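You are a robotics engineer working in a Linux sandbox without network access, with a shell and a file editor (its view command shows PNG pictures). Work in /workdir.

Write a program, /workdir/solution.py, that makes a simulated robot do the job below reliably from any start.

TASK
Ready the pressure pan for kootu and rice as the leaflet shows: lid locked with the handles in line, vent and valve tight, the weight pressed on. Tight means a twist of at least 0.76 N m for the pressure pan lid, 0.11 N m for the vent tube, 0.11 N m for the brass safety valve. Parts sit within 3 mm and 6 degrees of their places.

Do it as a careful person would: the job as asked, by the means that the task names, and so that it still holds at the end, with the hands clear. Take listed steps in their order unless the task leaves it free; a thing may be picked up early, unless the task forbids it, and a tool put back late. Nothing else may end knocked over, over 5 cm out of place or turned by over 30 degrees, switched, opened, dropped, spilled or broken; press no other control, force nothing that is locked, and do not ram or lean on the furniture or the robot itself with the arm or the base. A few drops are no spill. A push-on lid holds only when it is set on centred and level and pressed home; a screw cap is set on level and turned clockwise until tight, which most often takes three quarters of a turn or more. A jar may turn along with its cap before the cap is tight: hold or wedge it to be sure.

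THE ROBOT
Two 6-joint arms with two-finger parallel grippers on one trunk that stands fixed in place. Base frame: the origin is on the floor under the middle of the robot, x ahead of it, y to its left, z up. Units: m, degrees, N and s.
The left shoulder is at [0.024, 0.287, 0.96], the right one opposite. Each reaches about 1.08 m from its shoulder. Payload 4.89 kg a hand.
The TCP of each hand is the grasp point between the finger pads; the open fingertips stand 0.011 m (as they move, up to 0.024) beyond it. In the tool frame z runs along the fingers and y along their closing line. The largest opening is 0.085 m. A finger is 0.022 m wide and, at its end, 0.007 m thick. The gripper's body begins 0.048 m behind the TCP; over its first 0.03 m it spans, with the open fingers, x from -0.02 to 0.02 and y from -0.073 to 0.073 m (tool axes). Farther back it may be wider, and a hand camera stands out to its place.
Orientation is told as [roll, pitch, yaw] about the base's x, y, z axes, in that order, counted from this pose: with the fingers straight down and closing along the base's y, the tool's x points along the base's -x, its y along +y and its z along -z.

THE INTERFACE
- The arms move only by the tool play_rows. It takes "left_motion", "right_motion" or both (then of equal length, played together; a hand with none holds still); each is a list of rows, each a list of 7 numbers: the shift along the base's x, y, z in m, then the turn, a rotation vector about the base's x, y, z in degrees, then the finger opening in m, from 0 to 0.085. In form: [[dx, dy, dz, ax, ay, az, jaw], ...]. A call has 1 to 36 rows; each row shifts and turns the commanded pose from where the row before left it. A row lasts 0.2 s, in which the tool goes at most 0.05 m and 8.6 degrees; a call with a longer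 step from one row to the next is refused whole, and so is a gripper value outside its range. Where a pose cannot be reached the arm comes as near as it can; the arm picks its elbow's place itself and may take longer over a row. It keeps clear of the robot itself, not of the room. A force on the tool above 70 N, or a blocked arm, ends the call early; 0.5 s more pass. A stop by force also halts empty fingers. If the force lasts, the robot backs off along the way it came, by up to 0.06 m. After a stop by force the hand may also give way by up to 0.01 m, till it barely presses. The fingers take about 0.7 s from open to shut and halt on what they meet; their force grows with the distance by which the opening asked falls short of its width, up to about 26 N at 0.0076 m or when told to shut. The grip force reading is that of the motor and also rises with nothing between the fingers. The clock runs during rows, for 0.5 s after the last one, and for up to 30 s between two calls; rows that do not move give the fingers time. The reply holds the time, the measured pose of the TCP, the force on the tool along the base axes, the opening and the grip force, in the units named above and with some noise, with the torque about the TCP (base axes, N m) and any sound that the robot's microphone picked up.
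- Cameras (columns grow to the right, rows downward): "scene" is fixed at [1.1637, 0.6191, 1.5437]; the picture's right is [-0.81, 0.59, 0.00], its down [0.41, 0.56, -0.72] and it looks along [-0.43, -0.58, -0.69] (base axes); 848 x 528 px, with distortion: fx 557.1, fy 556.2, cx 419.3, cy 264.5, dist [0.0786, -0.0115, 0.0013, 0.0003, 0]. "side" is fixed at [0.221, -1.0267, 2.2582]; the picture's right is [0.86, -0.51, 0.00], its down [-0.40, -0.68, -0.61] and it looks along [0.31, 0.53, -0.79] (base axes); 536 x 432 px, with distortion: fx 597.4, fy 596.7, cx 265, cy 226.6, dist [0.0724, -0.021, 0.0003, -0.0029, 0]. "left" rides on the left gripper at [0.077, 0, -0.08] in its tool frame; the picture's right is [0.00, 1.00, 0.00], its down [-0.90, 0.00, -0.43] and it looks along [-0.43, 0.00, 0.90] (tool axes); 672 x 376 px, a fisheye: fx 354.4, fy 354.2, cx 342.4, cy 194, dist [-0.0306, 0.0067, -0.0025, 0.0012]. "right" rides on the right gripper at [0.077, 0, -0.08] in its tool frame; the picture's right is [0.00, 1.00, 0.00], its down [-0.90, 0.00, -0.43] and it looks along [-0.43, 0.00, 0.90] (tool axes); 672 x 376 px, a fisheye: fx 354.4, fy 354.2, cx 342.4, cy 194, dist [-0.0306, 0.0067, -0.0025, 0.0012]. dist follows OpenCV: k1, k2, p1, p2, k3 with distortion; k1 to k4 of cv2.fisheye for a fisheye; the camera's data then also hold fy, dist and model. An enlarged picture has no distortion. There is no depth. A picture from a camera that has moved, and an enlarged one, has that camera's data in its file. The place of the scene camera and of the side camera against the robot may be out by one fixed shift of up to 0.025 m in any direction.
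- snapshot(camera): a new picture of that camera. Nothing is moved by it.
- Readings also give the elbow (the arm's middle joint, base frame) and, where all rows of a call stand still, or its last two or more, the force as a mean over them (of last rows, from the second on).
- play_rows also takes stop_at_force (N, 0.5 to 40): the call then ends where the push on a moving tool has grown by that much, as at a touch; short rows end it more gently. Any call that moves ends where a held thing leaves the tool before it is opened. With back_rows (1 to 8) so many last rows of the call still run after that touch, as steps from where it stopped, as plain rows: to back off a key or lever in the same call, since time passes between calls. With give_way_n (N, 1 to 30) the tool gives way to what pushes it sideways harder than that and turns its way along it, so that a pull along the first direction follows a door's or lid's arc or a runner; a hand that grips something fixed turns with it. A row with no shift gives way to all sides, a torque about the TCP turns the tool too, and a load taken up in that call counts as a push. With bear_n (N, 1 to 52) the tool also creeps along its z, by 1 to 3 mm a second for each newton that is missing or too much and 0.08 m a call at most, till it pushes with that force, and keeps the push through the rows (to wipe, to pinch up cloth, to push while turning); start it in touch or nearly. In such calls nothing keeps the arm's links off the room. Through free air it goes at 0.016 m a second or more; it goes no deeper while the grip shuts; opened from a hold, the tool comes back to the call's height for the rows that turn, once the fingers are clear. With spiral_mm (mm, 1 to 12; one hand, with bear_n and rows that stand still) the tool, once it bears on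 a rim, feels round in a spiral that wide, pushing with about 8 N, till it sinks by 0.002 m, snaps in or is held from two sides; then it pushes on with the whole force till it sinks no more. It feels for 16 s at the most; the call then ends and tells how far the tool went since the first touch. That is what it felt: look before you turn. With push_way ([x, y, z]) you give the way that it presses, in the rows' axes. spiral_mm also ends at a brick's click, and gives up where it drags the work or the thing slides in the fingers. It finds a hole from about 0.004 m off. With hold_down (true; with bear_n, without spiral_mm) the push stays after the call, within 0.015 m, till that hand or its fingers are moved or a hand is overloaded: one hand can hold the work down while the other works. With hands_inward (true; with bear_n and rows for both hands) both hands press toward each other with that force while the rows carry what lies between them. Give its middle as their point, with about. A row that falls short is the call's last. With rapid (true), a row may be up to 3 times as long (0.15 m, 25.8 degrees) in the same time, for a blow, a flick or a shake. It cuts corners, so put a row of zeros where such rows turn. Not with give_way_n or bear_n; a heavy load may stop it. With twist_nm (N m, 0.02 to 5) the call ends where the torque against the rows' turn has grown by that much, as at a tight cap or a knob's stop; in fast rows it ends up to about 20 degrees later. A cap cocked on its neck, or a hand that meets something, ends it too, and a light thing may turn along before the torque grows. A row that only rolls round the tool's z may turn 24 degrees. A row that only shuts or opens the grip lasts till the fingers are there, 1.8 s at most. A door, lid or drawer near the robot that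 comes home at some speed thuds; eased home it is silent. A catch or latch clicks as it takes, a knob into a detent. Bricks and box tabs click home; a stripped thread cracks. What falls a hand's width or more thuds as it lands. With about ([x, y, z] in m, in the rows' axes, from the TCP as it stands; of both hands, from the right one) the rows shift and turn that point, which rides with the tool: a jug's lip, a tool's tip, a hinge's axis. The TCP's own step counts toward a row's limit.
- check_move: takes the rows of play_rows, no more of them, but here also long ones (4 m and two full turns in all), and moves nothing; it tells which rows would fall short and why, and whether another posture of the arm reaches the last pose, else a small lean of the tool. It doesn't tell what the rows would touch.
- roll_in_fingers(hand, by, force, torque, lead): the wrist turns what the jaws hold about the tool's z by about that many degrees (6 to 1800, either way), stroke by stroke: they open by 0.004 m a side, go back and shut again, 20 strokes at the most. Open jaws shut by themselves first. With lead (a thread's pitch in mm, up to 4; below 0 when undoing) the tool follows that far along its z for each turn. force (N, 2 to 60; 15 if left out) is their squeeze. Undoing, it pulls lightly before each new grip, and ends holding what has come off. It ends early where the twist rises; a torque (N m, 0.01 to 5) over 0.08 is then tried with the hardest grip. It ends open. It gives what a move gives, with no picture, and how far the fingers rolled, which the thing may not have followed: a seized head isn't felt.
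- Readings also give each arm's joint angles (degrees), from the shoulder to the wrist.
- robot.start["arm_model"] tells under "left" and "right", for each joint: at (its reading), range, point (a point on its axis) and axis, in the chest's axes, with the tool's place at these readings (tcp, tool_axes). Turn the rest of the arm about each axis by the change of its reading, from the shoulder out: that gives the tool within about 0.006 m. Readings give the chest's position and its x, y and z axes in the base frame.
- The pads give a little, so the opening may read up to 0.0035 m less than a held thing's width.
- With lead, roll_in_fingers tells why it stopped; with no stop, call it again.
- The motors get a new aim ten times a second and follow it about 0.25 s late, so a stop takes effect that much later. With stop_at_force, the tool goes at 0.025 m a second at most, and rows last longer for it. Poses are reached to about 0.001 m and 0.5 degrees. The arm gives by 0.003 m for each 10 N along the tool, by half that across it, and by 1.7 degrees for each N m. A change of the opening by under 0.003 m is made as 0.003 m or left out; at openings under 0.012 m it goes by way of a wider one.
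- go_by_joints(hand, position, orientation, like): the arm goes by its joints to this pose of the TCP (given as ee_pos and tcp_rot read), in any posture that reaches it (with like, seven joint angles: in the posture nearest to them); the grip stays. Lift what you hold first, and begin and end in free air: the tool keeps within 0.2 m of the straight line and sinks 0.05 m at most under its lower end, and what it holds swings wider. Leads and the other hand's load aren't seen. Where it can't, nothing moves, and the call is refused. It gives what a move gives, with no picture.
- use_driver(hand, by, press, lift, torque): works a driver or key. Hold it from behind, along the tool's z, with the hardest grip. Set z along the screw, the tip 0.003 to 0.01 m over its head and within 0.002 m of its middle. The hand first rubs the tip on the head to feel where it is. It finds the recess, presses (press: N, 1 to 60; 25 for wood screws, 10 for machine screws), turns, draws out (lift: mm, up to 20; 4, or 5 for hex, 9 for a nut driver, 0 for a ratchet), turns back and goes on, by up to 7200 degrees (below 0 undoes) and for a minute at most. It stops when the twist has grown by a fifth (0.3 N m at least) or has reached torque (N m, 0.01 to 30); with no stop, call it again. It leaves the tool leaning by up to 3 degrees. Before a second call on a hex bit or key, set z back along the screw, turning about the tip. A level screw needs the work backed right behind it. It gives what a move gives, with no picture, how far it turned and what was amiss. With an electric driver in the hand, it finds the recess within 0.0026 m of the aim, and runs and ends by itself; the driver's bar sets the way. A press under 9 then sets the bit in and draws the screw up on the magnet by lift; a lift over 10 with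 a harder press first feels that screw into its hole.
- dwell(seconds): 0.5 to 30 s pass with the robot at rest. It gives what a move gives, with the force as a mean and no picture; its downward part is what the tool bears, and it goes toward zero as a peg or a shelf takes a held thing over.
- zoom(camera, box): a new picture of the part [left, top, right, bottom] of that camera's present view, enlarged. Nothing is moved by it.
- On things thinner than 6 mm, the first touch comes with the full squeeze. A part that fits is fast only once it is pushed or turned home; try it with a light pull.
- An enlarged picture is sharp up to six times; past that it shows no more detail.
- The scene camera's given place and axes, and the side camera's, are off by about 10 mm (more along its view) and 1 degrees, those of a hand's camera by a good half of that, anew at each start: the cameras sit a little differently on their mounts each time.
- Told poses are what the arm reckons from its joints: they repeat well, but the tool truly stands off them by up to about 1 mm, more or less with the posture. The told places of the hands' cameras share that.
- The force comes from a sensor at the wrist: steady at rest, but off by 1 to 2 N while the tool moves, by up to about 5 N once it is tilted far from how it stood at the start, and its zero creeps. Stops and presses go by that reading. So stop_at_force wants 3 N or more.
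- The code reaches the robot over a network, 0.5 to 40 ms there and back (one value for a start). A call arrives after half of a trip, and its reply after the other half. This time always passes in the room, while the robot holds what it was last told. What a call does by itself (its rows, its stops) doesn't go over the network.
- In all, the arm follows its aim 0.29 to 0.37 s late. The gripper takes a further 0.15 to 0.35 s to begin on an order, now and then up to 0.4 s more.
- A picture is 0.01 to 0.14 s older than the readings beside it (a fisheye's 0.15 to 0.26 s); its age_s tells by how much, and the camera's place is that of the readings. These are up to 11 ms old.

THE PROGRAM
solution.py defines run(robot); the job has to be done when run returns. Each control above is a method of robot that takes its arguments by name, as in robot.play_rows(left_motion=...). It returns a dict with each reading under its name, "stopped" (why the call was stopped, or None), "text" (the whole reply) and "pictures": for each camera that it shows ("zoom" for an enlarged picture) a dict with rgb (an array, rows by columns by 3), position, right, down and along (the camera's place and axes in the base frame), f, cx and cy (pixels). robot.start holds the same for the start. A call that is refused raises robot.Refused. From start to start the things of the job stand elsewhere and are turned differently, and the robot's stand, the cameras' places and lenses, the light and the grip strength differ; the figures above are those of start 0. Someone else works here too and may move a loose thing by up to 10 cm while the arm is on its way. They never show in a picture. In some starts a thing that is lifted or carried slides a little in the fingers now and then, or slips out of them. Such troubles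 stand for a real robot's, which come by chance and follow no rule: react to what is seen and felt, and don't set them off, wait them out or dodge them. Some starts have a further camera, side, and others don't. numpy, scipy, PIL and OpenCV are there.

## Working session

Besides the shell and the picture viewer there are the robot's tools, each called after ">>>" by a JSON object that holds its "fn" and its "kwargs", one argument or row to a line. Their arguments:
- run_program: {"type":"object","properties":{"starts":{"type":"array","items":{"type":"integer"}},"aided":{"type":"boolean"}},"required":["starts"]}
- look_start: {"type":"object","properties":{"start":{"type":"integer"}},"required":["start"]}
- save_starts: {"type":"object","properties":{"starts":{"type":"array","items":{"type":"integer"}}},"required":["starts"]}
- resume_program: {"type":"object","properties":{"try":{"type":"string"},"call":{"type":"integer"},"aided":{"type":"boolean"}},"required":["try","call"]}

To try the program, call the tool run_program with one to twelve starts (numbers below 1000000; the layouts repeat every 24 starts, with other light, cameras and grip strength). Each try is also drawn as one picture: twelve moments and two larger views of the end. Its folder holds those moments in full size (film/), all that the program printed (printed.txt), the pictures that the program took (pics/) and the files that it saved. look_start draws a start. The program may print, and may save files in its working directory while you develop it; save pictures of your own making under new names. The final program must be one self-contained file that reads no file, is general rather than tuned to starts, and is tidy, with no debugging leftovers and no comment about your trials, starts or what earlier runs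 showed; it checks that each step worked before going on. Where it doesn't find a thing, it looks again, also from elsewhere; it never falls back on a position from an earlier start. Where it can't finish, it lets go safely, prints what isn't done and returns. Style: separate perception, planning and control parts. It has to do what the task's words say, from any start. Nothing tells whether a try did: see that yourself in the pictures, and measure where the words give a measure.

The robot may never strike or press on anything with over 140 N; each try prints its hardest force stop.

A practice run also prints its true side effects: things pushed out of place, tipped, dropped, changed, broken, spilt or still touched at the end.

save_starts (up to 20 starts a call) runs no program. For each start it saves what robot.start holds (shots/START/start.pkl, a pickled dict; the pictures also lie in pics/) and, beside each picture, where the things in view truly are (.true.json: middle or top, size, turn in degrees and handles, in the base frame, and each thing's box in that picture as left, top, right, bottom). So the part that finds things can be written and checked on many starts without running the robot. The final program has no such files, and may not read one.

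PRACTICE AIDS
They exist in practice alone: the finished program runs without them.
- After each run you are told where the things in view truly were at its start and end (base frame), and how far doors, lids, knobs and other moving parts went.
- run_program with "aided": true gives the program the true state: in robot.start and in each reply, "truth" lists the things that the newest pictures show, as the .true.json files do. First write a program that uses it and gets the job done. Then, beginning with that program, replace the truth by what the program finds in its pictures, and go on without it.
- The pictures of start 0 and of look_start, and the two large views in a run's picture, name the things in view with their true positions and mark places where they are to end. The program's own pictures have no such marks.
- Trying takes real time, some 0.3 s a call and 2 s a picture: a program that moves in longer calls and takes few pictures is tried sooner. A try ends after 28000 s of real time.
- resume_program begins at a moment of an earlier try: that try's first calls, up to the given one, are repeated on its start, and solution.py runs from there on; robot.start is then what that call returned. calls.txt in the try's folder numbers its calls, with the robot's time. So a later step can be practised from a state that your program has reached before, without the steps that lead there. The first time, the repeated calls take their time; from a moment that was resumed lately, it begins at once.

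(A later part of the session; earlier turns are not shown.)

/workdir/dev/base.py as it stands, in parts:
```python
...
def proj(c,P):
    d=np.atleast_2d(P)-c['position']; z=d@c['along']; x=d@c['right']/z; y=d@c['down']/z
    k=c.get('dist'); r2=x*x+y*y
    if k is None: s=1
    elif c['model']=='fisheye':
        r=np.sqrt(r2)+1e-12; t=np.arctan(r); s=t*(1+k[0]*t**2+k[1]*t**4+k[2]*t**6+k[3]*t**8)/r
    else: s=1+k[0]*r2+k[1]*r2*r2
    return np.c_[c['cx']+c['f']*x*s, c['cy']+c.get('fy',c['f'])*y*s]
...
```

View /workdir/tmp/a.png

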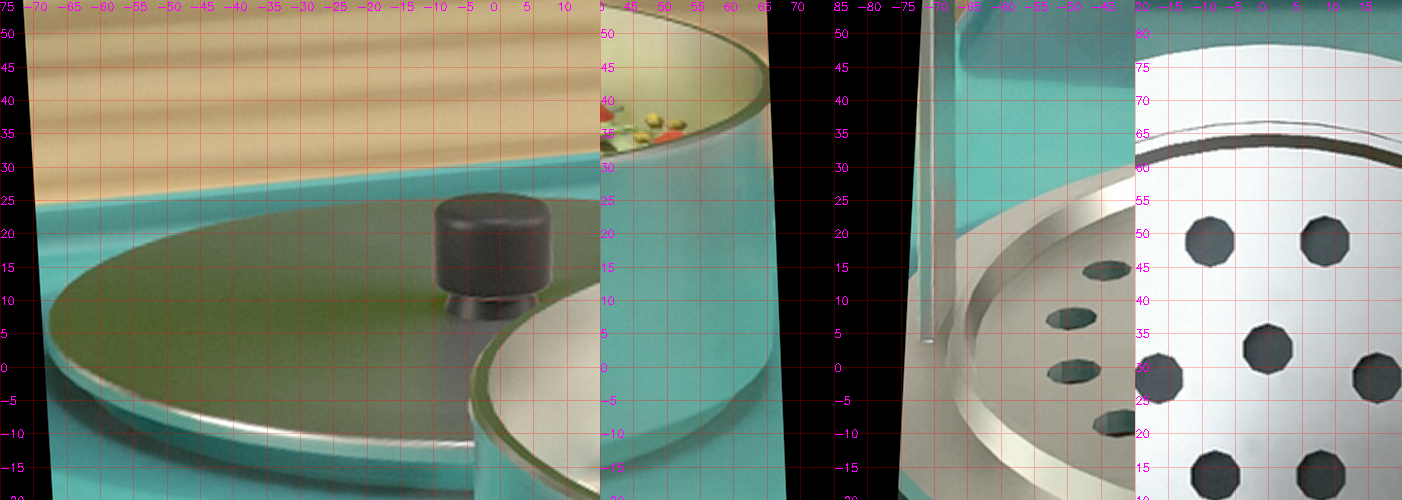

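```bash
cd /workdir; mkdir -p src; cat > src/1_geometry.py <<'E'
"""Ready the pressure pan as its leaflet shows.

The trivet, the rice pan, the cabbage pan and the cover go in; the lid is set on and turned home;
then come the red washer, the vent tube, the black washer, the safety valve and the weight.

Parts of this file: geometry, the shapes of the things, perception, planning, control, the job.
Units: m, degrees, N, s.
"""
from functools import cached_property

import cv2
import numpy as np
from scipy.optimize import least_squares
from scipy.spatial.transform import Rotation


class Trouble(Exception):
    """A step did not come out as it should."""


# ======================================================================================
# Geometry
# ======================================================================================

UP = np.array([0.0, 0.0, 1.0])
FINGERS_DOWN = np.diag([-1.0, 1.0, -1.0])


def vec(*values):
    return np.array(values, float)


def norm(v):
    return np.linalg.norm(v, axis=-1)


def unit(v):
    return v / (np.linalg.norm(v, axis=-1, keepdims=True) + 1e-12)


def turn(rotation_vector):
    return Rotation.from_rotvec(rotation_vector, degrees=True).as_matrix()


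def turn_vector(matrix):
    return Rotation.from_matrix(matrix).as_rotvec(degrees=True)


def turn_z(angle):
    return turn([0, 0, angle])


def wrap(angle, period=360.0):
    return (angle + period / 2) % period - period / 2


def swing(direction):
    """The rotation vector of the least turn that takes UP to a direction."""
    axis = np.cross(UP, direction)
    return unit(axis) * np.degrees(np.arctan2(norm(axis), direction[2]))


class Pose:
    """A place p and axes R (as columns)."""

    def __init__(self, p, R=None):
        self.p = np.array(p, float)
        self.R = np.eye(3) if R is None else R

    def __matmul__(self, other):
        if isinstance(other, Pose):
            return Pose(self.p + self.R @ other.p, self.R @ other.R)
        return self.p + np.asarray(other, float) @ self.R.T

    def inverse(self):
        return Pose(-self.R.T @ self.p, self.R.T)

    def shifted(self, shift):
        return Pose(self.p + shift, self.R)

    def raised(self, height):
        return self.shifted(UP * height)

    def at_height(self, z):
        return self.raised(z - self.p[2])

    def turned(self, matrix, about):
        return Pose(about + matrix @ (self.p - about), matrix @ self.R)

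    @property
    def yaw(self):
        level = turn(-swing(self.R[:, 2])) @ self.R
        return np.degrees(np.arctan2(level[1, 0], level[0, 0]))

    @property
    def tilt(self):
        return norm(swing(self.R[:, 2]))


def level_pose(p, yaw=0.0):
    return Pose(p, turn_z(yaw))


def hand_pose(p, yaw=0.0, slant=0.0):
    """A tool pose with the fingers down, then slanted forward and turned about the vertical."""
    return Pose(p, turn_z(yaw) @ turn([0, -slant, 0]) @ FINGERS_DOWN)


def apart(a, b):
    """The level distance between two poses."""
    return norm((a.p - b.p)[:2])


def fingertip(opening):
    """How far the fingertips stand beyond the TCP; they swing on links of 57.5 mm."""
    return np.sqrt(0.0575 ** 2 - (opening / 2 - 0.0057) ** 2) - 0.0334


def grid(*axes):
    return np.stack(np.meshgrid(*axes, indexing="ij"), -1).reshape(-1, len(axes))


def span(half, step):
    count = int(round(half / step))
    return np.arange(-count, count + 1) * step


E
cat > src/2_shapes.py <<'E'
# ======================================================================================
# The shapes of the things: each in its own frame, z up from its foot, x along its handle
# ======================================================================================

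TABLE_Z = 0.740
TRAY_Z = 0.744


class Ring:
    """A level circular edge; `side` keeps only the half near (1) or far from (-1) the eye."""

    def __init__(self, radius, z, x=0.0, y=0.0, side=0, count=None):
        self.radius, self.middle, self.side = radius, vec(x, y, z), side
        self.round = x == 0 and y == 0 and side == 0
        count = count or int(np.clip(radius * 4000, 16, 120))
        angles = (np.arange(count) + 0.5) * 2 * np.pi / count
        self.outward = np.c_[np.cos(angles), np.sin(angles), np.zeros(count)]

    def samples(self, eye):
        outward = self.outward[self.side * (self.outward @ (eye - self.middle) - self.radius) >= 0]
        return self.middle + self.radius * outward, np.cross(UP, outward)


class Flanks:
    """The two outlines of an upright cylinder."""

    round = False

    def __init__(self, radius, low, high, x=0.0):
        self.radius, self.x = radius, x
        self.heights = np.linspace(low, high, max(4, int((high - low) / 0.0015)))

    def samples(self, eye):
        bearing = np.arctan2(eye[1], eye[0] - self.x)
        spread = np.arccos(min(1.0, self.radius / np.hypot(eye[0] - self.x, eye[1])))
        points = np.array([[self.x + self.radius * np.cos(a), self.radius * np.sin(a), z]
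                           for a in (bearing - spread, bearing + spread) for z in self.heights])
        return points, np.tile(UP, (len(points), 1))


class Line:
    """Straight edges through a row of corners."""

    round = False

    def __init__(self, corners, spacing=0.004):
        corners = np.array(corners, float)
        points, tangents = [], []
        for a, b in zip(corners[:-1], corners[1:]):
            count = max(2, int(norm(b - a) / spacing))
            points += [a + (b - a) * (k + 1) / (count + 1) for k in range(count)]
            tangents += [unit(b - a)] * count
        self.fixed = np.array(points), np.array(tangents)

    def samples(self, eye):
        return self.fixed


def polar(radius, angle, z):
    return turn_z(angle) @ vec(radius, 0, z)


def circlet(radius, z, count=8):
    return np.array([polar(radius, 360 * k / count, z) for k in range(count)])


def mirrored(corners):
    return [Line(corners), Line(np.array(corners) * [1, -1, 1])]


class Shape:
    """What a thing looks like.

    edges: its sharp edges; colours: (colour, points) that hold however it is turned about z;
    marks: the same for points that turn with it; period: the turn after which it looks alike.
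    """

    def __init__(self, name, radius, height, edges, colours=(), marks=(), period=0,
                 rest_z=TRAY_Z, pivot_z=None):
        self.name, self.radius, self.height, self.edges = name, radius, height, edges
        self.colours = [(colour, np.array(points, float)) for colour, points in colours]
        self.marks = [(colour, np.array(points, float)) for colour, points in marks]
        self.period, self.rest_z = period, rest_z
        self.pivot = vec(0, 0, height / 2 if pivot_z is None else pivot_z)

    def samples(self, eye, round_only=False):
        found = [edge.samples(eye) for edge in self.edges if edge.round or not round_only]
        return np.concatenate([f[0] for f in found]), np.concatenate([f[1] for f in found])


def pan_shape():
    z, edges = 0.112, [Ring(0.084, 0.112)]
    for lug in range(0, 360, 60):
        edges += [Line([polar(0.0965, lug + a, z) for a in np.linspace(-15.4, 8.6, 7)]),
                  Line([polar(0.0895, lug + a, z) for a in np.linspace(12, 41, 7)]),
                  Line([polar(0.0965, lug + 8.6, z), polar(0.0895, lug + 11.4, z)], 0.0012),
                  Line([polar(0.0965, lug - 15.4, z), polar(0.0895, lug - 18.4, z)], 0.0012)]
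    handle = [(x, y, 0.106) for x in np.linspace(0.115, 0.215, 6) for y in (-0.009, 0.009)]
    return Shape("pressure pan", 0.097, z, edges, [("plain", circlet(0.087, z, 12))],
                 [("black", handle)], period=360, rest_z=TABLE_Z, pivot_z=z)


def trivet_shape():
    z, edges = 0.006, [Ring(0.0788, 0.006), Ring(0.0635, 0.006, count=40)]
    for radius, count in ((0.016, 6), (0.033, 12), (0.050, 18)):
        edges += [Ring(0.0036, z, x, y, count=8) for x, y, _ in circlet(radius, z, count)]
    grips = [(x, y, 0.095) for x in (-0.072, 0.072) for y in (-0.006, 0, 0.006)]
    return Shape("trivet", 0.079, 0.100, edges, [("plain", circlet(0.073, z, 12))],
                 [("black", grips)], period=180, pivot_z=z)


def inner_pan_shape(name, colour):
    food = np.vstack([circlet(0.003, 0.031, 3), circlet(0.022, 0.031, 5), circlet(0.045, 0.031)])
    return Shape(name, 0.066, 0.044, [Ring(0.066, 0.0437), Ring(0.0642, 0.044)],
                 [(colour, food)], pivot_z=0.044)


def stud_edges(boss, stud, top, x=0.0, z=0.0):
    return [Ring(boss, z, x), Flanks(stud, z + 0.003, z + top - 0.002, x),
            Ring(stud - 0.0009, z + top, x)]


VENT_SEAT = vec(0, 0, 0.038)
VALVE_SEAT = vec(-0.050, 0, 0.037)


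def lid_shape():
    edges = [Ring(0.101, 0.011)]
    edges += stud_edges(0.012, 0.004, 0.012, VENT_SEAT[0], VENT_SEAT[2])
    edges += stud_edges(0.0135, 0.005, 0.012, VALVE_SEAT[0], VALVE_SEAT[2])
    edges += mirrored([(0.082, 0.024, 0.028), (0.101, 0.024, 0.028), (0.124, 0.018, 0.027),
                       (0.162, 0.0145, 0.025), (0.205, 0.0155, 0.023)])
    handle = [(x, y, 0.028) for x in np.linspace(0.09, 0.21, 6) for y in (-0.009, 0.009)]
    return Shape("lid", 0.101, 0.050, edges, [("plain", circlet(0.088, 0.015, 12))],
                 [("black", handle)], period=360)


def washer_edges(outer, inner):
    return [Ring(outer, 0.0005, side=1), Ring(outer, 0.0015, side=-1), Ring(inner, 0.0017)]


def washer_shape(name, colour, outer, inner):
    return Shape(name, outer, 0.002, washer_edges(outer, inner),
                 [(colour, circlet((outer + inner) / 2, 0.002)),
                  ("not " + colour, np.vstack([circlet(outer + 0.004, 0.002), circlet(0, 0.002)]))],
                 rest_z=0.753)


def vent_shape():
    edges = [Ring(0.003, 0.042), Ring(0.0015, 0.042), Flanks(0.00475, 0.015, 0.038),
             Line([polar(0.0097, a, 0.013) for a in range(0, 361, 60)], 0.0012)]
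    top = np.vstack([circlet(0.0068, 0.013), circlet(0.002, 0.042, 3)])
    return Shape("vent tube", 0.0098, 0.042, edges,
                 [("steel", top), ("not steel", circlet(0.017, 0.013))], period=60)


PAN = pan_shape()
TRIVET = trivet_shape()
RICE = inner_pan_shape("rice pan", "steel")
CABBAGE = inner_pan_shape("cabbage pan", "green")
COVER = Shape("cover", 0.067, 0.023,
              [Ring(0.067, 0.0065), Ring(0.0086, 0.0222, side=-1), Ring(0.0086, 0.0128, side=1)],
              [("black", circlet(0.004, 0.023, 5)), ("plain", circlet(0.058, 0.007, 12)),
               ("not black", circlet(0.016, 0.012))], pivot_z=0.007)
LID = lid_shape()
RED_WASHER = washer_shape("red washer", "red", 0.011, 0.0046)
BLACK_WASHER = washer_shape("black washer", "black", 0.013, 0.0056)
VENT = vent_shape()
VALVE = Shape("safety valve", 0.0125, 0.016,
              [Ring(0.003, 0.016, count=32), Ring(0.0122, 0.0125), Ring(0.0122, 0.003, side=1)],
              [("brass", circlet(0.0075, 0.015)), ("not brass", circlet(0.019, 0.012))])
WEIGHT = Shape("weight", 0.0115, 0.046,
               [Ring(0.0112, 0.0449, side=-1), Ring(0.0113, 0.0315, side=1),
                Flanks(0.0115, 0.032, 0.044), Flanks(0.0115, 0.002, 0.024),
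                Ring(0.0114, 0.0005, side=1)],
               [("black", np.vstack([circlet(0.007, 0.046), circlet(0, 0.046)])),
                ("not black", circlet(0.019, 0.040))])
VENT_STUD = Shape("vent stud", 0.012, 0.012, stud_edges(0.012, 0.004, 0.012))
VALVE_STUD = Shape("valve stud", 0.0135, 0.012, stud_edges(0.0135, 0.005, 0.012))


E
cat > src/3_perception.py <<'E'
# ======================================================================================
# Perception: shapes are found by their colours and edges, then fitted to the edges
# ======================================================================================

def ramp(value, low, high):
    return np.clip((value - low) / (high - low), 0.0, 1.0)


def told_pose(picture):
    axes = np.column_stack([picture["right"], picture["down"], picture["along"]])
    return Pose(picture["position"], Rotation.from_matrix(axes).as_matrix())


def to_pixels(picture, points):
    """Where points given in a hand camera's own axes lie in its picture."""
    flat = points[..., :2] / np.maximum(points[..., 2:], 1e-4)
    if picture.get("model") == "fisheye":
        radius = norm(flat)[..., None] + 1e-9
        angle = np.arctan(radius)
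        flat = flat * angle * np.polyval([*picture["dist"][::-1], 1.0], angle ** 2) / radius
    return flat * [picture["f"], picture.get("fy", picture["f"])] + [picture["cx"], picture["cy"]]


def meets_box(origin, rays, low, high):
    """Which of the stretches from origin to origin + ray pass through a box."""
    rays = np.where(np.abs(rays) < 1e-9, 1e-9, rays)
    a, b = (low - origin) / rays, (high - origin) / rays
    enter, leave = np.minimum(a, b).max(-1), np.maximum(a, b).min(-1)
    return (enter < leave) & (enter < 1) & (leave > 0)


class View:
    """A picture from a hand camera, with the camera's corrected pose and what blocks its sight."""

    DIRECTIONS = 8

    def __init__(self, picture, correction, tool, opening):
        self.picture, self.tool, self.opening = picture, tool, opening
        self.camera = told_pose(picture) @ correction
        self.size = vec(*picture["rgb"].shape[1::-1])
        self.blocked = np.zeros(picture["rgb"].shape[:2], np.uint8)

    def project(self, points):
        return to_pixels(self.picture, (points - self.camera.p) @ self.camera.R)

    def pixel_size(self, point):
        return norm(point - self.camera.p) / self.picture["f"]

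    def block(self, shape, pose):
        """Leave out of later fits the part of the picture that a thing covers."""
        rims = np.vstack([circlet(shape.radius + 0.0007, z, 24) for z in (0, shape.height)])
        pixels = np.clip(self.project(pose @ rims), -5000, 5000).astype(np.int32)
        cv2.fillConvexPoly(self.blocked, cv2.convexHull(pixels), 1)

    def inside(self, pixels):
        return ((pixels > 3) & (pixels < self.size - 4)).all(-1)

    def nearest(self, image, pixels):
        index = np.clip(np.rint(pixels), 0, self.size - 1).astype(int)
        return image[index[..., 1], index[..., 0]]

    def shows(self, points):
        """Which points lie in the picture and are hidden neither by the hand nor by its load."""
        pixels = self.project(points)
        seen = self.inside(pixels) & (self.nearest(self.blocked, pixels) == 0)
        eye = self.tool.inverse() @ self.camera.p
        rays = (points - self.camera.p) @ self.tool.R
        tip, half = fingertip(self.opening), self.opening / 2
        for side in (vec(1, 1, 1), vec(1, -1, 1)):
            for low, high in (((-0.0118, half - 0.0005, -0.05), (0.0118, half + 0.014, tip + 0.001)),
                              ((-0.02, half, -0.05), (0.02, half + 0.032, tip - 0.037)),
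                              ((-0.02, 0, -0.1), (0.02, 0.075, tip - 0.052))):
                seen &= ~meets_box(eye, rays, side * low, side * high)
        return seen

    @cached_property
    def colours(self):
        """For each colour, how surely each pixel has it."""
        rgb = cv2.GaussianBlur(self.picture["rgb"].astype(np.float32), (0, 0), 1.0)
        r, g, b = np.moveaxis(rgb, -1, 0)
        redness, yellowness = (r - g) / (r + g + 12), (g - b) / (g + b + 12)
        plain = ramp(redness, -0.17, -0.07)
        grey = plain * ramp(redness, 0.17, 0.10) * ramp(yellowness, 0.22, 0.13)
        black = grey * ramp(rgb.max(-1), 115, 75)
        return {"plain": plain, "teal": (1 - plain) * ramp(yellowness, 0.3, 0.15), "black": black,
                "steel": grey * ramp(rgb.max(-1), 55, 90), "red": ramp(redness, 0.17, 0.30),
                "brass": ramp(yellowness, 0.12, 0.28) * ramp(redness, -0.02, 0.03)
                * ramp(redness, 0.28, 0.2),
                "green": ramp(yellowness, 0.1, 0.2) * ramp(redness, 0.06, 0.02),
                "wood": ramp(redness, 0.04, 0.07) * ramp(yellowness, 0.10, 0.15)}

    def colour_match(self, patches, places, rotation):
        """How well a shape's coloured points match the picture at each of many places."""
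        match = np.ones(len(places))
        for colour, points in patches:
            pixels = self.project(places[:, None] + points @ rotation.T)
            value = self.nearest(self.colours[colour.split()[-1]], pixels)
            value = 1 - value if colour.startswith("not") else value
            known = self.inside(pixels)
            if len(places) < 200:
                known = self.shows(places[:, None] + points @ rotation.T)
            match *= ((value * known).sum(1) + 0.3) / (known.sum(1) + 0.6)
        return match

    @cached_property
    def gradients(self):
        """The colour gradient's tensor at each pixel, and the strength of a faint true edge."""
        rgb = cv2.GaussianBlur(self.picture["rgb"].astype(np.float32), (0, 0), 0.9)
        gx, gy = (cv2.Scharr(rgb, cv2.CV_32F, *order) / 32 for order in ((1, 0), (0, 1)))
        tensor = np.dstack([(gx * gx).sum(-1), (gx * gy).sum(-1), (gy * gy).sum(-1)])
        grain = np.sqrt(np.percentile(tensor[::4, ::4, 0] + tensor[::4, ::4, 2], 30))
        return tensor, 2.0 + 1.5 * grain

    def across(self, tensor, nx, ny):
        """The strength of an edge with that normal, in faint edges."""
        xx, xy, yy = tensor[..., 0], tensor[..., 1], tensor[..., 2]
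        normal = xx * nx * nx + 2 * xy * nx * ny + yy * ny * ny
        return np.sqrt(np.maximum(normal - 3 * (xx + yy - normal), 0)) / self.gradients[1]

    @cached_property
    def edge_maps(self):
        angles = np.arange(self.DIRECTIONS, dtype=np.float32) * np.pi / self.DIRECTIONS
        strengths = [self.across(self.gradients[0], np.cos(a), np.sin(a)) for a in angles]
        return np.dstack([s / (s + 2) for s in strengths]).astype(np.float32)

    def normals(self, points, tangents):
        along = unit(self.project(points + 1e-4 * tangents) - self.project(points))
        return along[..., ::-1] * [1, -1]

    def edge_match(self, maps, points, tangents):
        """The mean edge strength under each row of points."""
        pixels, normals = self.project(points), self.normals(points, tangents)
        angle = np.arctan2(normals[..., 1], normals[..., 0])
        direction = np.rint(angle * self.DIRECTIONS / np.pi).astype(int) % self.DIRECTIONS
        index = np.clip(np.rint(pixels), 0, self.size - 1).astype(int)
        return (maps[index[..., 1], index[..., 0], direction] * self.inside(pixels)).mean(-1)

    def soft_edge_maps(self, blur):
        return cv2.GaussianBlur(self.edge_maps, (0, 0), max(0.6, blur))

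    def outline(self, shape, pose):
        """The shape's edge points that this picture shows, and their tangents."""
        points, tangents = shape.samples(pose.inverse() @ self.camera.p)
        points, tangents = pose @ points, tangents @ pose.R.T
        seen = self.shows(points)
        return points[seen], tangents[seen], seen.mean()

    def edge_offsets(self, points, tangents, reach):
        """For each point: its normal, the way to the edge near it (pixels), that edge's strength."""
        normals = self.normals(points, tangents)
        steps = span(2.5 * reach + 1, 0.5)
        probe = (self.project(points)[:, None] + steps[:, None] * normals[:, None]).astype(np.float32)
        tensor = cv2.remap(self.gradients[0], probe[..., 0], probe[..., 1], cv2.INTER_LINEAR)
        strength = self.across(tensor, normals[:, :1], normals[:, 1:])
        before, here, after = strength[:, :-4], strength[:, 2:-2], strength[:, 4:]
        peak = (here >= strength[:, 1:-3]) & (here >= strength[:, 3:-1])
        merit = peak * here / (here + 3) * np.exp(-0.5 * (steps[2:-2] / reach) ** 2)
        best = np.arange(len(points)), merit.argmax(1)
        bend = np.minimum(before[best] - 2 * here[best] + after[best], -1e-3)
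        fine = np.clip(0.5 * (before[best] - after[best]) / bend, -0.6, 0.6)
        return normals, steps[2:-2][best[1]] + fine, here[best] * peak[best]


class Fit:
    """A shape's pose as fitted, with the share of its edges and colours that the pictures bear out."""

    def __init__(self, shape, pose, views):
        self.pose, hits, shown = pose, [np.zeros(1)], []
        for view in views:
            points, tangents, share = view.outline(shape, pose)
            shown.append(share)
            if len(points):
                slack = 0.9 + 0.00012 / view.pixel_size(pose.p)
                _, offsets, strength = view.edge_offsets(points, tangents, slack)
                hits.append((np.abs(offsets) < slack) * ramp(strength, 0.5, 1.3))
        self.edges = np.concatenate(hits).mean() * ramp(max(shown), 0.1, 0.3)
        self.colours = max(view.colour_match(shape.colours + shape.marks, pose.p[None], pose.R)[0]
                           for view in views)
        self.merit = self.edges * np.sqrt(self.colours)
        self.good = self.edges > 0.45 and self.colours > 0.3


RESTING = (0.01, 0.0004, 0.1)     # how far a fit may stray from its guess: sideways, in height, in tilt
LOOSE = (0.01, 0.006, 6.0)


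def refine(views, shape, pose, freedom=RESTING, first_reach=3.0):
    """Move a shape from a near guess onto the edges in the views."""
    sideways, height, tilt = freedom
    spread = vec(sideways, sideways, height, tilt, tilt, 10.0 if shape.period else 0.01)
    guess, pivot, state = pose, pose @ shape.pivot, np.zeros(6)
    for reach in np.geomspace(first_reach, 1.0, 7):
        stiffness, pull = np.diag(spread ** -2), -state / spread ** 2
        for view in views:
            points, tangents, _ = view.outline(shape, pose)
            if len(points) < 8:
                continue
            normals, offsets, strength = view.edge_offsets(points, tangents, reach)
            pixels = view.project(points)
            slope = np.stack([((view.project(points + 1e-5 * axis) - pixels) * normals).sum(1) / 1e-5
                              for axis in np.eye(3)], 1)
            jacobian = np.hstack([slope, np.radians(np.cross(points - pivot - state[:3], slope))])
            noise = 0.3 + 0.00005 / view.pixel_size(pivot)
            weight = strength ** 2 / (strength ** 2 + 1) / (1 + (offsets / (0.7 * reach)) ** 2) ** 2
            weight *= min(1.0, 30 / len(points)) / noise ** 2
            stiffness += jacobian.T @ (jacobian * weight[:, None])
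            pull += jacobian.T @ (weight * offsets)
        state = state + np.linalg.solve(stiffness, pull)
        pose = guess.turned(turn(state[3:]), pivot).shifted(state[:3])
    return Fit(shape, pose, views)


def best_apart(places, scores, distance, count):
    """The indices of the best scores whose places lie apart."""
    scores, chosen = scores.copy(), []
    while len(chosen) < count and scores.max() > 0:
        chosen.append(scores.argmax())
        scores[norm(places - places[chosen[-1]]) < distance] = 0
    return chosen


def locate(view, shape, guess, within=0.008, yaw_within=0.0, freedom=RESTING, heights=(0.0,)):
    """Find a shape near a guessed pose."""
    pixel = view.pixel_size(guess @ shape.pivot)
    step = max(1.5 * pixel, within / 12)
    maps = view.soft_edge_maps(0.45 * step / pixel)
    shifts = grid(span(within, step), span(within, step), heights)
    yaw_step = min(8.0, np.degrees(1.5 * step / shape.radius))
    tried, scores = [], []
    for yaw in span(min(yaw_within, shape.period / 2), yaw_step):
        pose = guess @ level_pose([0, 0, 0], yaw)
        points, tangents, _ = view.outline(shape, pose)
        if len(points) < 8:
            continue
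        every = len(points) // 110 + 1
        edges = view.edge_match(maps, points[::every] + shifts[:, None], tangents[::every])
        colours = view.colour_match(shape.colours + shape.marks, pose.p + shifts, pose.R)
        tried.append(np.c_[shifts, np.full(len(shifts), yaw)])
        scores.append(edges * (0.15 + colours))
    fits = [Fit(shape, guess, [view])]
    if tried:
        tried = np.vstack(tried)
        scale = [1, 1, 1, step / yaw_step]
        for k in best_apart(tried * scale, np.concatenate(scores), 2.5 * step, 3):
            pose = (guess @ level_pose([0, 0, 0], tried[k, 3])).shifted(tried[k, :3])
            fits.append(refine([view], shape, pose, freedom, max(2.5, step / pixel)))
    return max(fits[1:] or fits, key=lambda fit: fit.merit)


def candidates(view, shape, z, count=3):
    """The likeliest level poses of a shape that rests at height z anywhere in a wide view."""
    step = 0.004 if shape.radius > 0.03 else 0.0025
    ahead = view.camera.R[:, 2]
    middle = view.camera.p + ahead * (z - view.camera.p[2]) / min(ahead[2], -0.3)
    places = grid(middle[0] + span(0.27, step), middle[1] + span(0.36, step), [z])
    places = places[view.shows(places + shape.pivot)]
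    if not len(places):
        return []
    colours = view.colour_match(shape.colours, places, np.eye(3))
    likely = np.argsort(-colours)[:9000 if shape.radius > 0.03 else 600]
    places, scores = places[likely], colours[likely]
    if shape.radius > 0.03:
        points, tangents = shape.samples(UP, round_only=True)
        maps = view.soft_edge_maps(0.45 * step / view.pixel_size(middle))
        scores = scores * view.edge_match(maps, places[:, None] + points[::3], tangents[::3])
    fits = [locate(view, shape, Pose(places[k]), step, 180, (0.01, 0.004, 0.1))
            for k in best_apart(places, scores, min(0.03, 1.5 * shape.radius), count)]
    return sorted(fits, key=lambda fit: -fit.merit)


def calibrate(sightings, shape):
    """The camera's true pose against its told one, from views of one resting thing.

    Gives the correction, the thing's pose and the misfit of the worst view (m).
    """
    matches = []
    for view, fit in sightings:
        points, tangents, _ = view.outline(shape, fit.pose)
        normals, offsets, strength = view.edge_offsets(points, tangents, 1.2)
        sure = (strength > 1) & (np.abs(offsets) < 2)
        pixels = view.project(points) + normals * offsets[:, None]
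        matches.append((view, told_pose(view.picture), fit.pose.inverse() @ points[sure],
                        pixels[sure], normals[sure] * view.pixel_size(fit.pose.p)))
    first = sightings[0][1].pose

    def unpack(x):
        return (Pose(x[:3], turn(x[3:6])),
                level_pose(first.at_height(shape.rest_z).p + x[6:9], first.yaw + x[9]))

    def misfits(x):
        correction, pose = unpack(x)
        return [((to_pixels(view.picture, (told @ correction).inverse() @ (pose @ points)) - pixels)
                 * normals).sum(1) for view, told, points, pixels, normals in matches]

    spread = vec(*[0.006] * 3, *[0.7] * 3, 0.02, 0.02, 0.0005, 3 if shape.period else 0.01)
    solved = least_squares(lambda x: np.concatenate(
        [m / (1e-4 * np.sqrt(len(m) / 6)) for m in misfits(x * spread)] + [x]), np.zeros(10))
    worst = max(np.sqrt(np.mean(m ** 2)) for m in misfits(solved.x * spread))
    return (*unpack(solved.x * spread), worst)


def table_map(view, places):
    """For places at the table's height: whether the view shows them, shows wood, shows a tray."""
    pixels, seen = view.project(places), view.shows(places)
    return (seen, seen & (view.nearest(view.colours["wood"], pixels) > 0.5),
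            seen & (view.nearest(view.colours["teal"], pixels) > 0.5))


E
cat > dev/t1.py <<'E'
import pickle,json,glob,sys,time
exec(''.join(open(f).read() for f in sorted(glob.glob('/workdir/src/[123]_*.py'))))
np.set_printoptions(precision=1,suppress=True,linewidth=200)
N={'pressure pan':PAN,'lifting trivet':TRIVET,'rice pan':RICE,'cabbage pan':CABBAGE,'flat pan cover':COVER,'pressure pan lid':LID,'red washer':RED_WASHER,'black washer':BLACK_WASHER,'vent tube':VENT,'brass safety valve':VALVE,'small whistle weight':WEIGHT}
for s,h in ((5,'right'),(20,'right'),(30,'right'),(9,'left'),(30,'left'),(20,'left'),(5,'left')):
    d=pickle.load(open(f'/workdir/shots/{s}/start.pkl','rb'))
    T={t['name']:t for t in json.load(open(f'/workdir/shots/{s}/pics/000_{h}.true.json'))['things']}
    tool=Pose(d[h+'_ee_pos'],Rotation.from_euler('xyz',d[h+'_tcp_rot'],degrees=True).as_matrix()@FINGERS_DOWN)
    v=View(d['pictures'][h],Pose([0,0,0]),tool,0.085)
    for n,sh in list(N.items())[(1 if h=='right' else 5):(5 if h=='right' else 11)]:
        if n not in T: continue
        t=T[n]; p=vec(*t['centre'][:2],t['foot_top_z'][0])-turn_z(t['yaw'])@vec({PAN:.0678,LID:.0645}.get(sh,0),0,0)
        t0=time.time(); c=candidates(v,sh,sh.rest_z)
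        print(s,sh.name,'%.1fs'%(time.time()-t0),' | '.join('%.0fmm e%.2f c%.2f'%(norm((f.pose.p-p)[:2])*1000,f.edges,f.colours) for f in c), 'yaw %.0f'%wrap(c[0].pose.yaw-t['yaw'],sh.period) if sh.period else '')
E
python3 dev/t1.py
```

```text
5 trivet 1.8s 7mm e0.95 c0.93 | 372mm e0.10 c0.49 | 409mm e0.16 c0.08 yaw -0
5 rice pan 0.9s 7mm e0.73 c0.98 | 157mm e0.73 c0.72 | 184mm e0.52 c0.91 
5 cabbage pan 0.9s 8mm e0.68 c0.81 | 25mm e0.32 c0.74 | 28mm e0.24 c0.90 
5 cover 0.5s 8mm e0.92 c0.23 | 240mm e0.28 c0.53 | 501mm e0.20 c0.57 
20 trivet 1.9s 5mm e0.94 c0.84 | 324mm e0.15 c0.87 | 178mm e0.13 c0.36 yaw -1
20 rice pan 0.8s 6mm e0.81 c0.98 | 207mm e0.45 c0.96 | 39mm e0.36 c0.74 
20 cabbage pan 0.8s 6mm e0.74 c0.77 | 38mm e0.26 c0.66 | 41mm e0.26 c0.58 
20 cover 0.5s 521mm e0.32 c0.46 | 258mm e0.32 c0.37 | 270mm e0.33 c0.23 
30 trivet 2.1s 3mm e0.94 c0.91 | 163mm e0.14 c0.45 | 182mm e0.13 c0.49 yaw -1
30 rice pan 0.7s 7mm e0.81 c0.98 | 190mm e0.46 c0.98 | 221mm e0.24 c0.98 
30 cabbage pan 0.7s 8mm e0.74 c0.72 | 31mm e0.31 c0.81 | 41mm e0.27 c0.63 
30 cover 0.6s 324mm e0.19 c0.57 | 648mm e0.16 c0.53 | 492mm e0.23 c0.21 
9 lid 3.1s 0mm e0.44 c0.79 | 397mm e0.25 c0.46 | 192mm e0.18 c0.49 yaw 1
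9 red washer 0.5s 4mm e0.98 c0.95 | 12mm e0.09 c0.15 | 12mm e0.09 c0.11 
9 black washer 0.4s 1mm e0.99 c0.95 | 147mm e0.43 c0.48 | 426mm e0.21 c0.38 
9 vent tube 0.5s 5mm e0.49 c0.86 | 358mm e0.23 c0.40 | 329mm e0.11 c0.46 yaw 28
9 safety valve 0.3s 2mm e0.66 c0.68 | 321mm e0.21 c0.40 | 263mm e0.15 c0.37 
9 weight 0.5s 1mm e0.51 c0.93 | 138mm e0.25 c0.65 | 314mm e0.30 c0.41 
30 lid 3.0s 8mm e0.43 c0.78 | 412mm e0.30 c0.48 | 426mm e0.20 c0.49 yaw -1
30 red washer 0.5s 8mm e0.98 c0.74 | 25mm e0.10 c0.20 | 23mm e0.06 c0.13 
30 black washer 0.4s 5mm e0.99 c0.94 | 395mm e0.20 c0.38 | 225mm e0.15 c0.30 
30 vent tube 0.5s 10mm e0.50 c0.61 | 488mm e0.35 c0.39 | 468mm e0.30 c0.50 yaw 27
30 safety valve 0.4s 5mm e0.66 c0.68 | 235mm e0.16 c0.40 | 196mm e0.14 c0.38 
30 weight 0.4s 5mm e0.69 c0.94 | 271mm e0.29 c0.48 | 261mm e0.17 c0.20 
20 lid 3.3s 13mm e0.30 c0.80 | 407mm e0.26 c0.63 | 411mm e0.19 c0.73 yaw -2
20 red washer 0.5s 14mm e0.98 c0.95 | 17mm e0.10 c0.16 | 2mm e0.06 c0.15 
20 black washer 0.4s 14mm e0.99 c0.95 | 198mm e0.28 c0.39 | 273mm e0.13 c0.38 
20 vent tube 0.6s 11mm e0.57 c0.71 | 380mm e0.30 c0.50 | 180mm e0.12 c0.51 yaw -29
20 safety valve 0.4s 11mm e0.73 c0.82 | 212mm e0.22 c0.47 | 317mm e0.23 c0.32 
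20 weight 0.5s 14mm e0.65 c0.95 | 146mm e0.27 c0.63 | 179mm e0.12 c0.75 
5 lid 3.2s 7mm e0.53 c0.94 | 304mm e0.25 c0.80 | 394mm e0.24 c0.86 yaw -1
5 red washer 0.6s 6mm e0.98 c0.95 | 16mm e0.20 c0.23 | 11mm e0.08 c0.15 
5 black washer 0.5s 6mm e0.99 c0.95 | 148mm e0.43 c0.45 | 197mm e0.28 c0.39 
5 vent tube 0.5s 4mm e0.59 c0.85 | 362mm e0.41 c0.57 | 337mm e0.10 c0.55 yaw -28
5 safety valve 0.4s 5mm e0.71 c0.90 | 302mm e0.29 c0.46 | 296mm e0.29 c0.43 
5 weight 0.5s 5mm e0.70 c0.95 | 139mm e0.31 c0.65 | 323mm e0.17 c0.71 
```

```bash
cd /workdir && ls -R . | grep -v '^shots' | head -80 && cat src/1_geometry.py
```

```text
.:
dev
last.sh
mont.py
pics
runs
solution.py
src
start0
tmp

./dev:
base.py
cal1.py
cal2.py
calL.npy
calR.npy
t1.py
vw.py
x1.py
x2.py
x3.py
x4.py
x5.py
x6.py

./pics:

./runs:
003_start2
004_start5
005_start5
006_start5
007_start5
008_start5
009_start5
010_start5

./runs/003_start2:
calls.txt
film
film.png
pics
printed.txt
solution.py

./runs/003_start2/film:
00_0s.png
01_0s.png
02_0s.png
03_0s.png
04_0s.png
05_0s.png
06_3s.png
07_3s.png
08_3s.png
09_3s.png
10_3s.png
11_3s.png

./runs/003_start2/pics:
000_left.json
000_left.png
000_right.json
000_right.png
000_scene.json
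000_scene.png
000_side.json
000_side.png
001_zoom.json
001_zoom.png
002_zoom.json
002_zoom.png
003_zoom.json
003_zoom.png
004_zoom.json
004_zoom.png
005_zoom.json
005_zoom.png
"""Ready the pressure pan as its leaflet shows.

The trivet, the rice pan, the cabbage pan and the cover go in; the lid is set on and turned home;
then come the red washer, the vent tube, the black washer, the safety valve and the weight.

Parts of this file: geometry, the shapes of the things, perception, planning, control, the job.
Units: m, degrees, N, s.
"""
from functools import cached_property

import cv2
import numpy as np
from scipy.optimize import least_squares
from scipy.spatial.transform import Rotation


class Trouble(Exception):
    """A step did not come out as it should."""


# ======================================================================================
# Geometry
# ======================================================================================

UP = np.array([0.0, 0.0, 1.0])
FINGERS_DOWN = np.diag([-1.0, 1.0, -1.0])


def vec(*values):
    return np.array(values, float)


def norm(v):
    return np.linalg.norm(v, axis=-1)


def unit(v):
    return v / (np.linalg.norm(v, axis=-1, keepdims=True) + 1e-12)


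def turn(rotation_vector):
    return Rotation.from_rotvec(rotation_vector, degrees=True).as_matrix()


def turn_vector(matrix):
    return Rotation.from_matrix(matrix).as_rotvec(degrees=True)


def turn_z(angle):
    return turn([0, 0, angle])


def wrap(angle, period=360.0):
    return (angle + period / 2) % period - period / 2


def swing(direction):
    """The rotation vector of the least turn that takes UP to a direction."""
    axis = np.cross(UP, direction)
    return unit(axis) * np.degrees(np.arctan2(norm(axis), direction[2]))


class Pose:
    """A place p and axes R (as columns)."""

    def __init__(self, p, R=None):
        self.p = np.array(p, float)
        self.R = np.eye(3) if R is None else R

    def __matmul__(self, other):
        if isinstance(other, Pose):
            return Pose(self.p + self.R @ other.p, self.R @ other.R)
        return self.p + np.asarray(other, float) @ self.R.T

    def inverse(self):
        return Pose(-self.R.T @ self.p, self.R.T)

    def shifted(self, shift):
        return Pose(self.p + shift, self.R)

    def raised(self, height):
        return self.shifted(UP * height)

    def at_height(self, z):
        return self.raised(z - self.p[2])

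    def turned(self, matrix, about):
        return Pose(about + matrix @ (self.p - about), matrix @ self.R)

    @property
    def yaw(self):
        level = turn(-swing(self.R[:, 2])) @ self.R
        return np.degrees(np.arctan2(level[1, 0], level[0, 0]))

    @property
    def tilt(self):
        return norm(swing(self.R[:, 2]))


def level_pose(p, yaw=0.0):
    return Pose(p, turn_z(yaw))


def hand_pose(p, yaw=0.0, slant=0.0):
    """A tool pose with the fingers down, then slanted forward and turned about the vertical."""
    return Pose(p, turn_z(yaw) @ turn([0, -slant, 0]) @ FINGERS_DOWN)


def apart(a, b):
    """The level distance between two poses."""
    return norm((a.p - b.p)[:2])


def fingertip(opening):
    """How far the fingertips stand beyond the TCP; they swing on links of 57.5 mm."""
    return np.sqrt(0.0575 ** 2 - (opening / 2 - 0.0057) ** 2) - 0.0334


def grid(*axes):
    return np.stack(np.meshgrid(*axes, indexing="ij"), -1).reshape(-1, len(axes))


def span(half, step):
    count = int(round(half / step))
    return np.arange(-count, count + 1) * step
```

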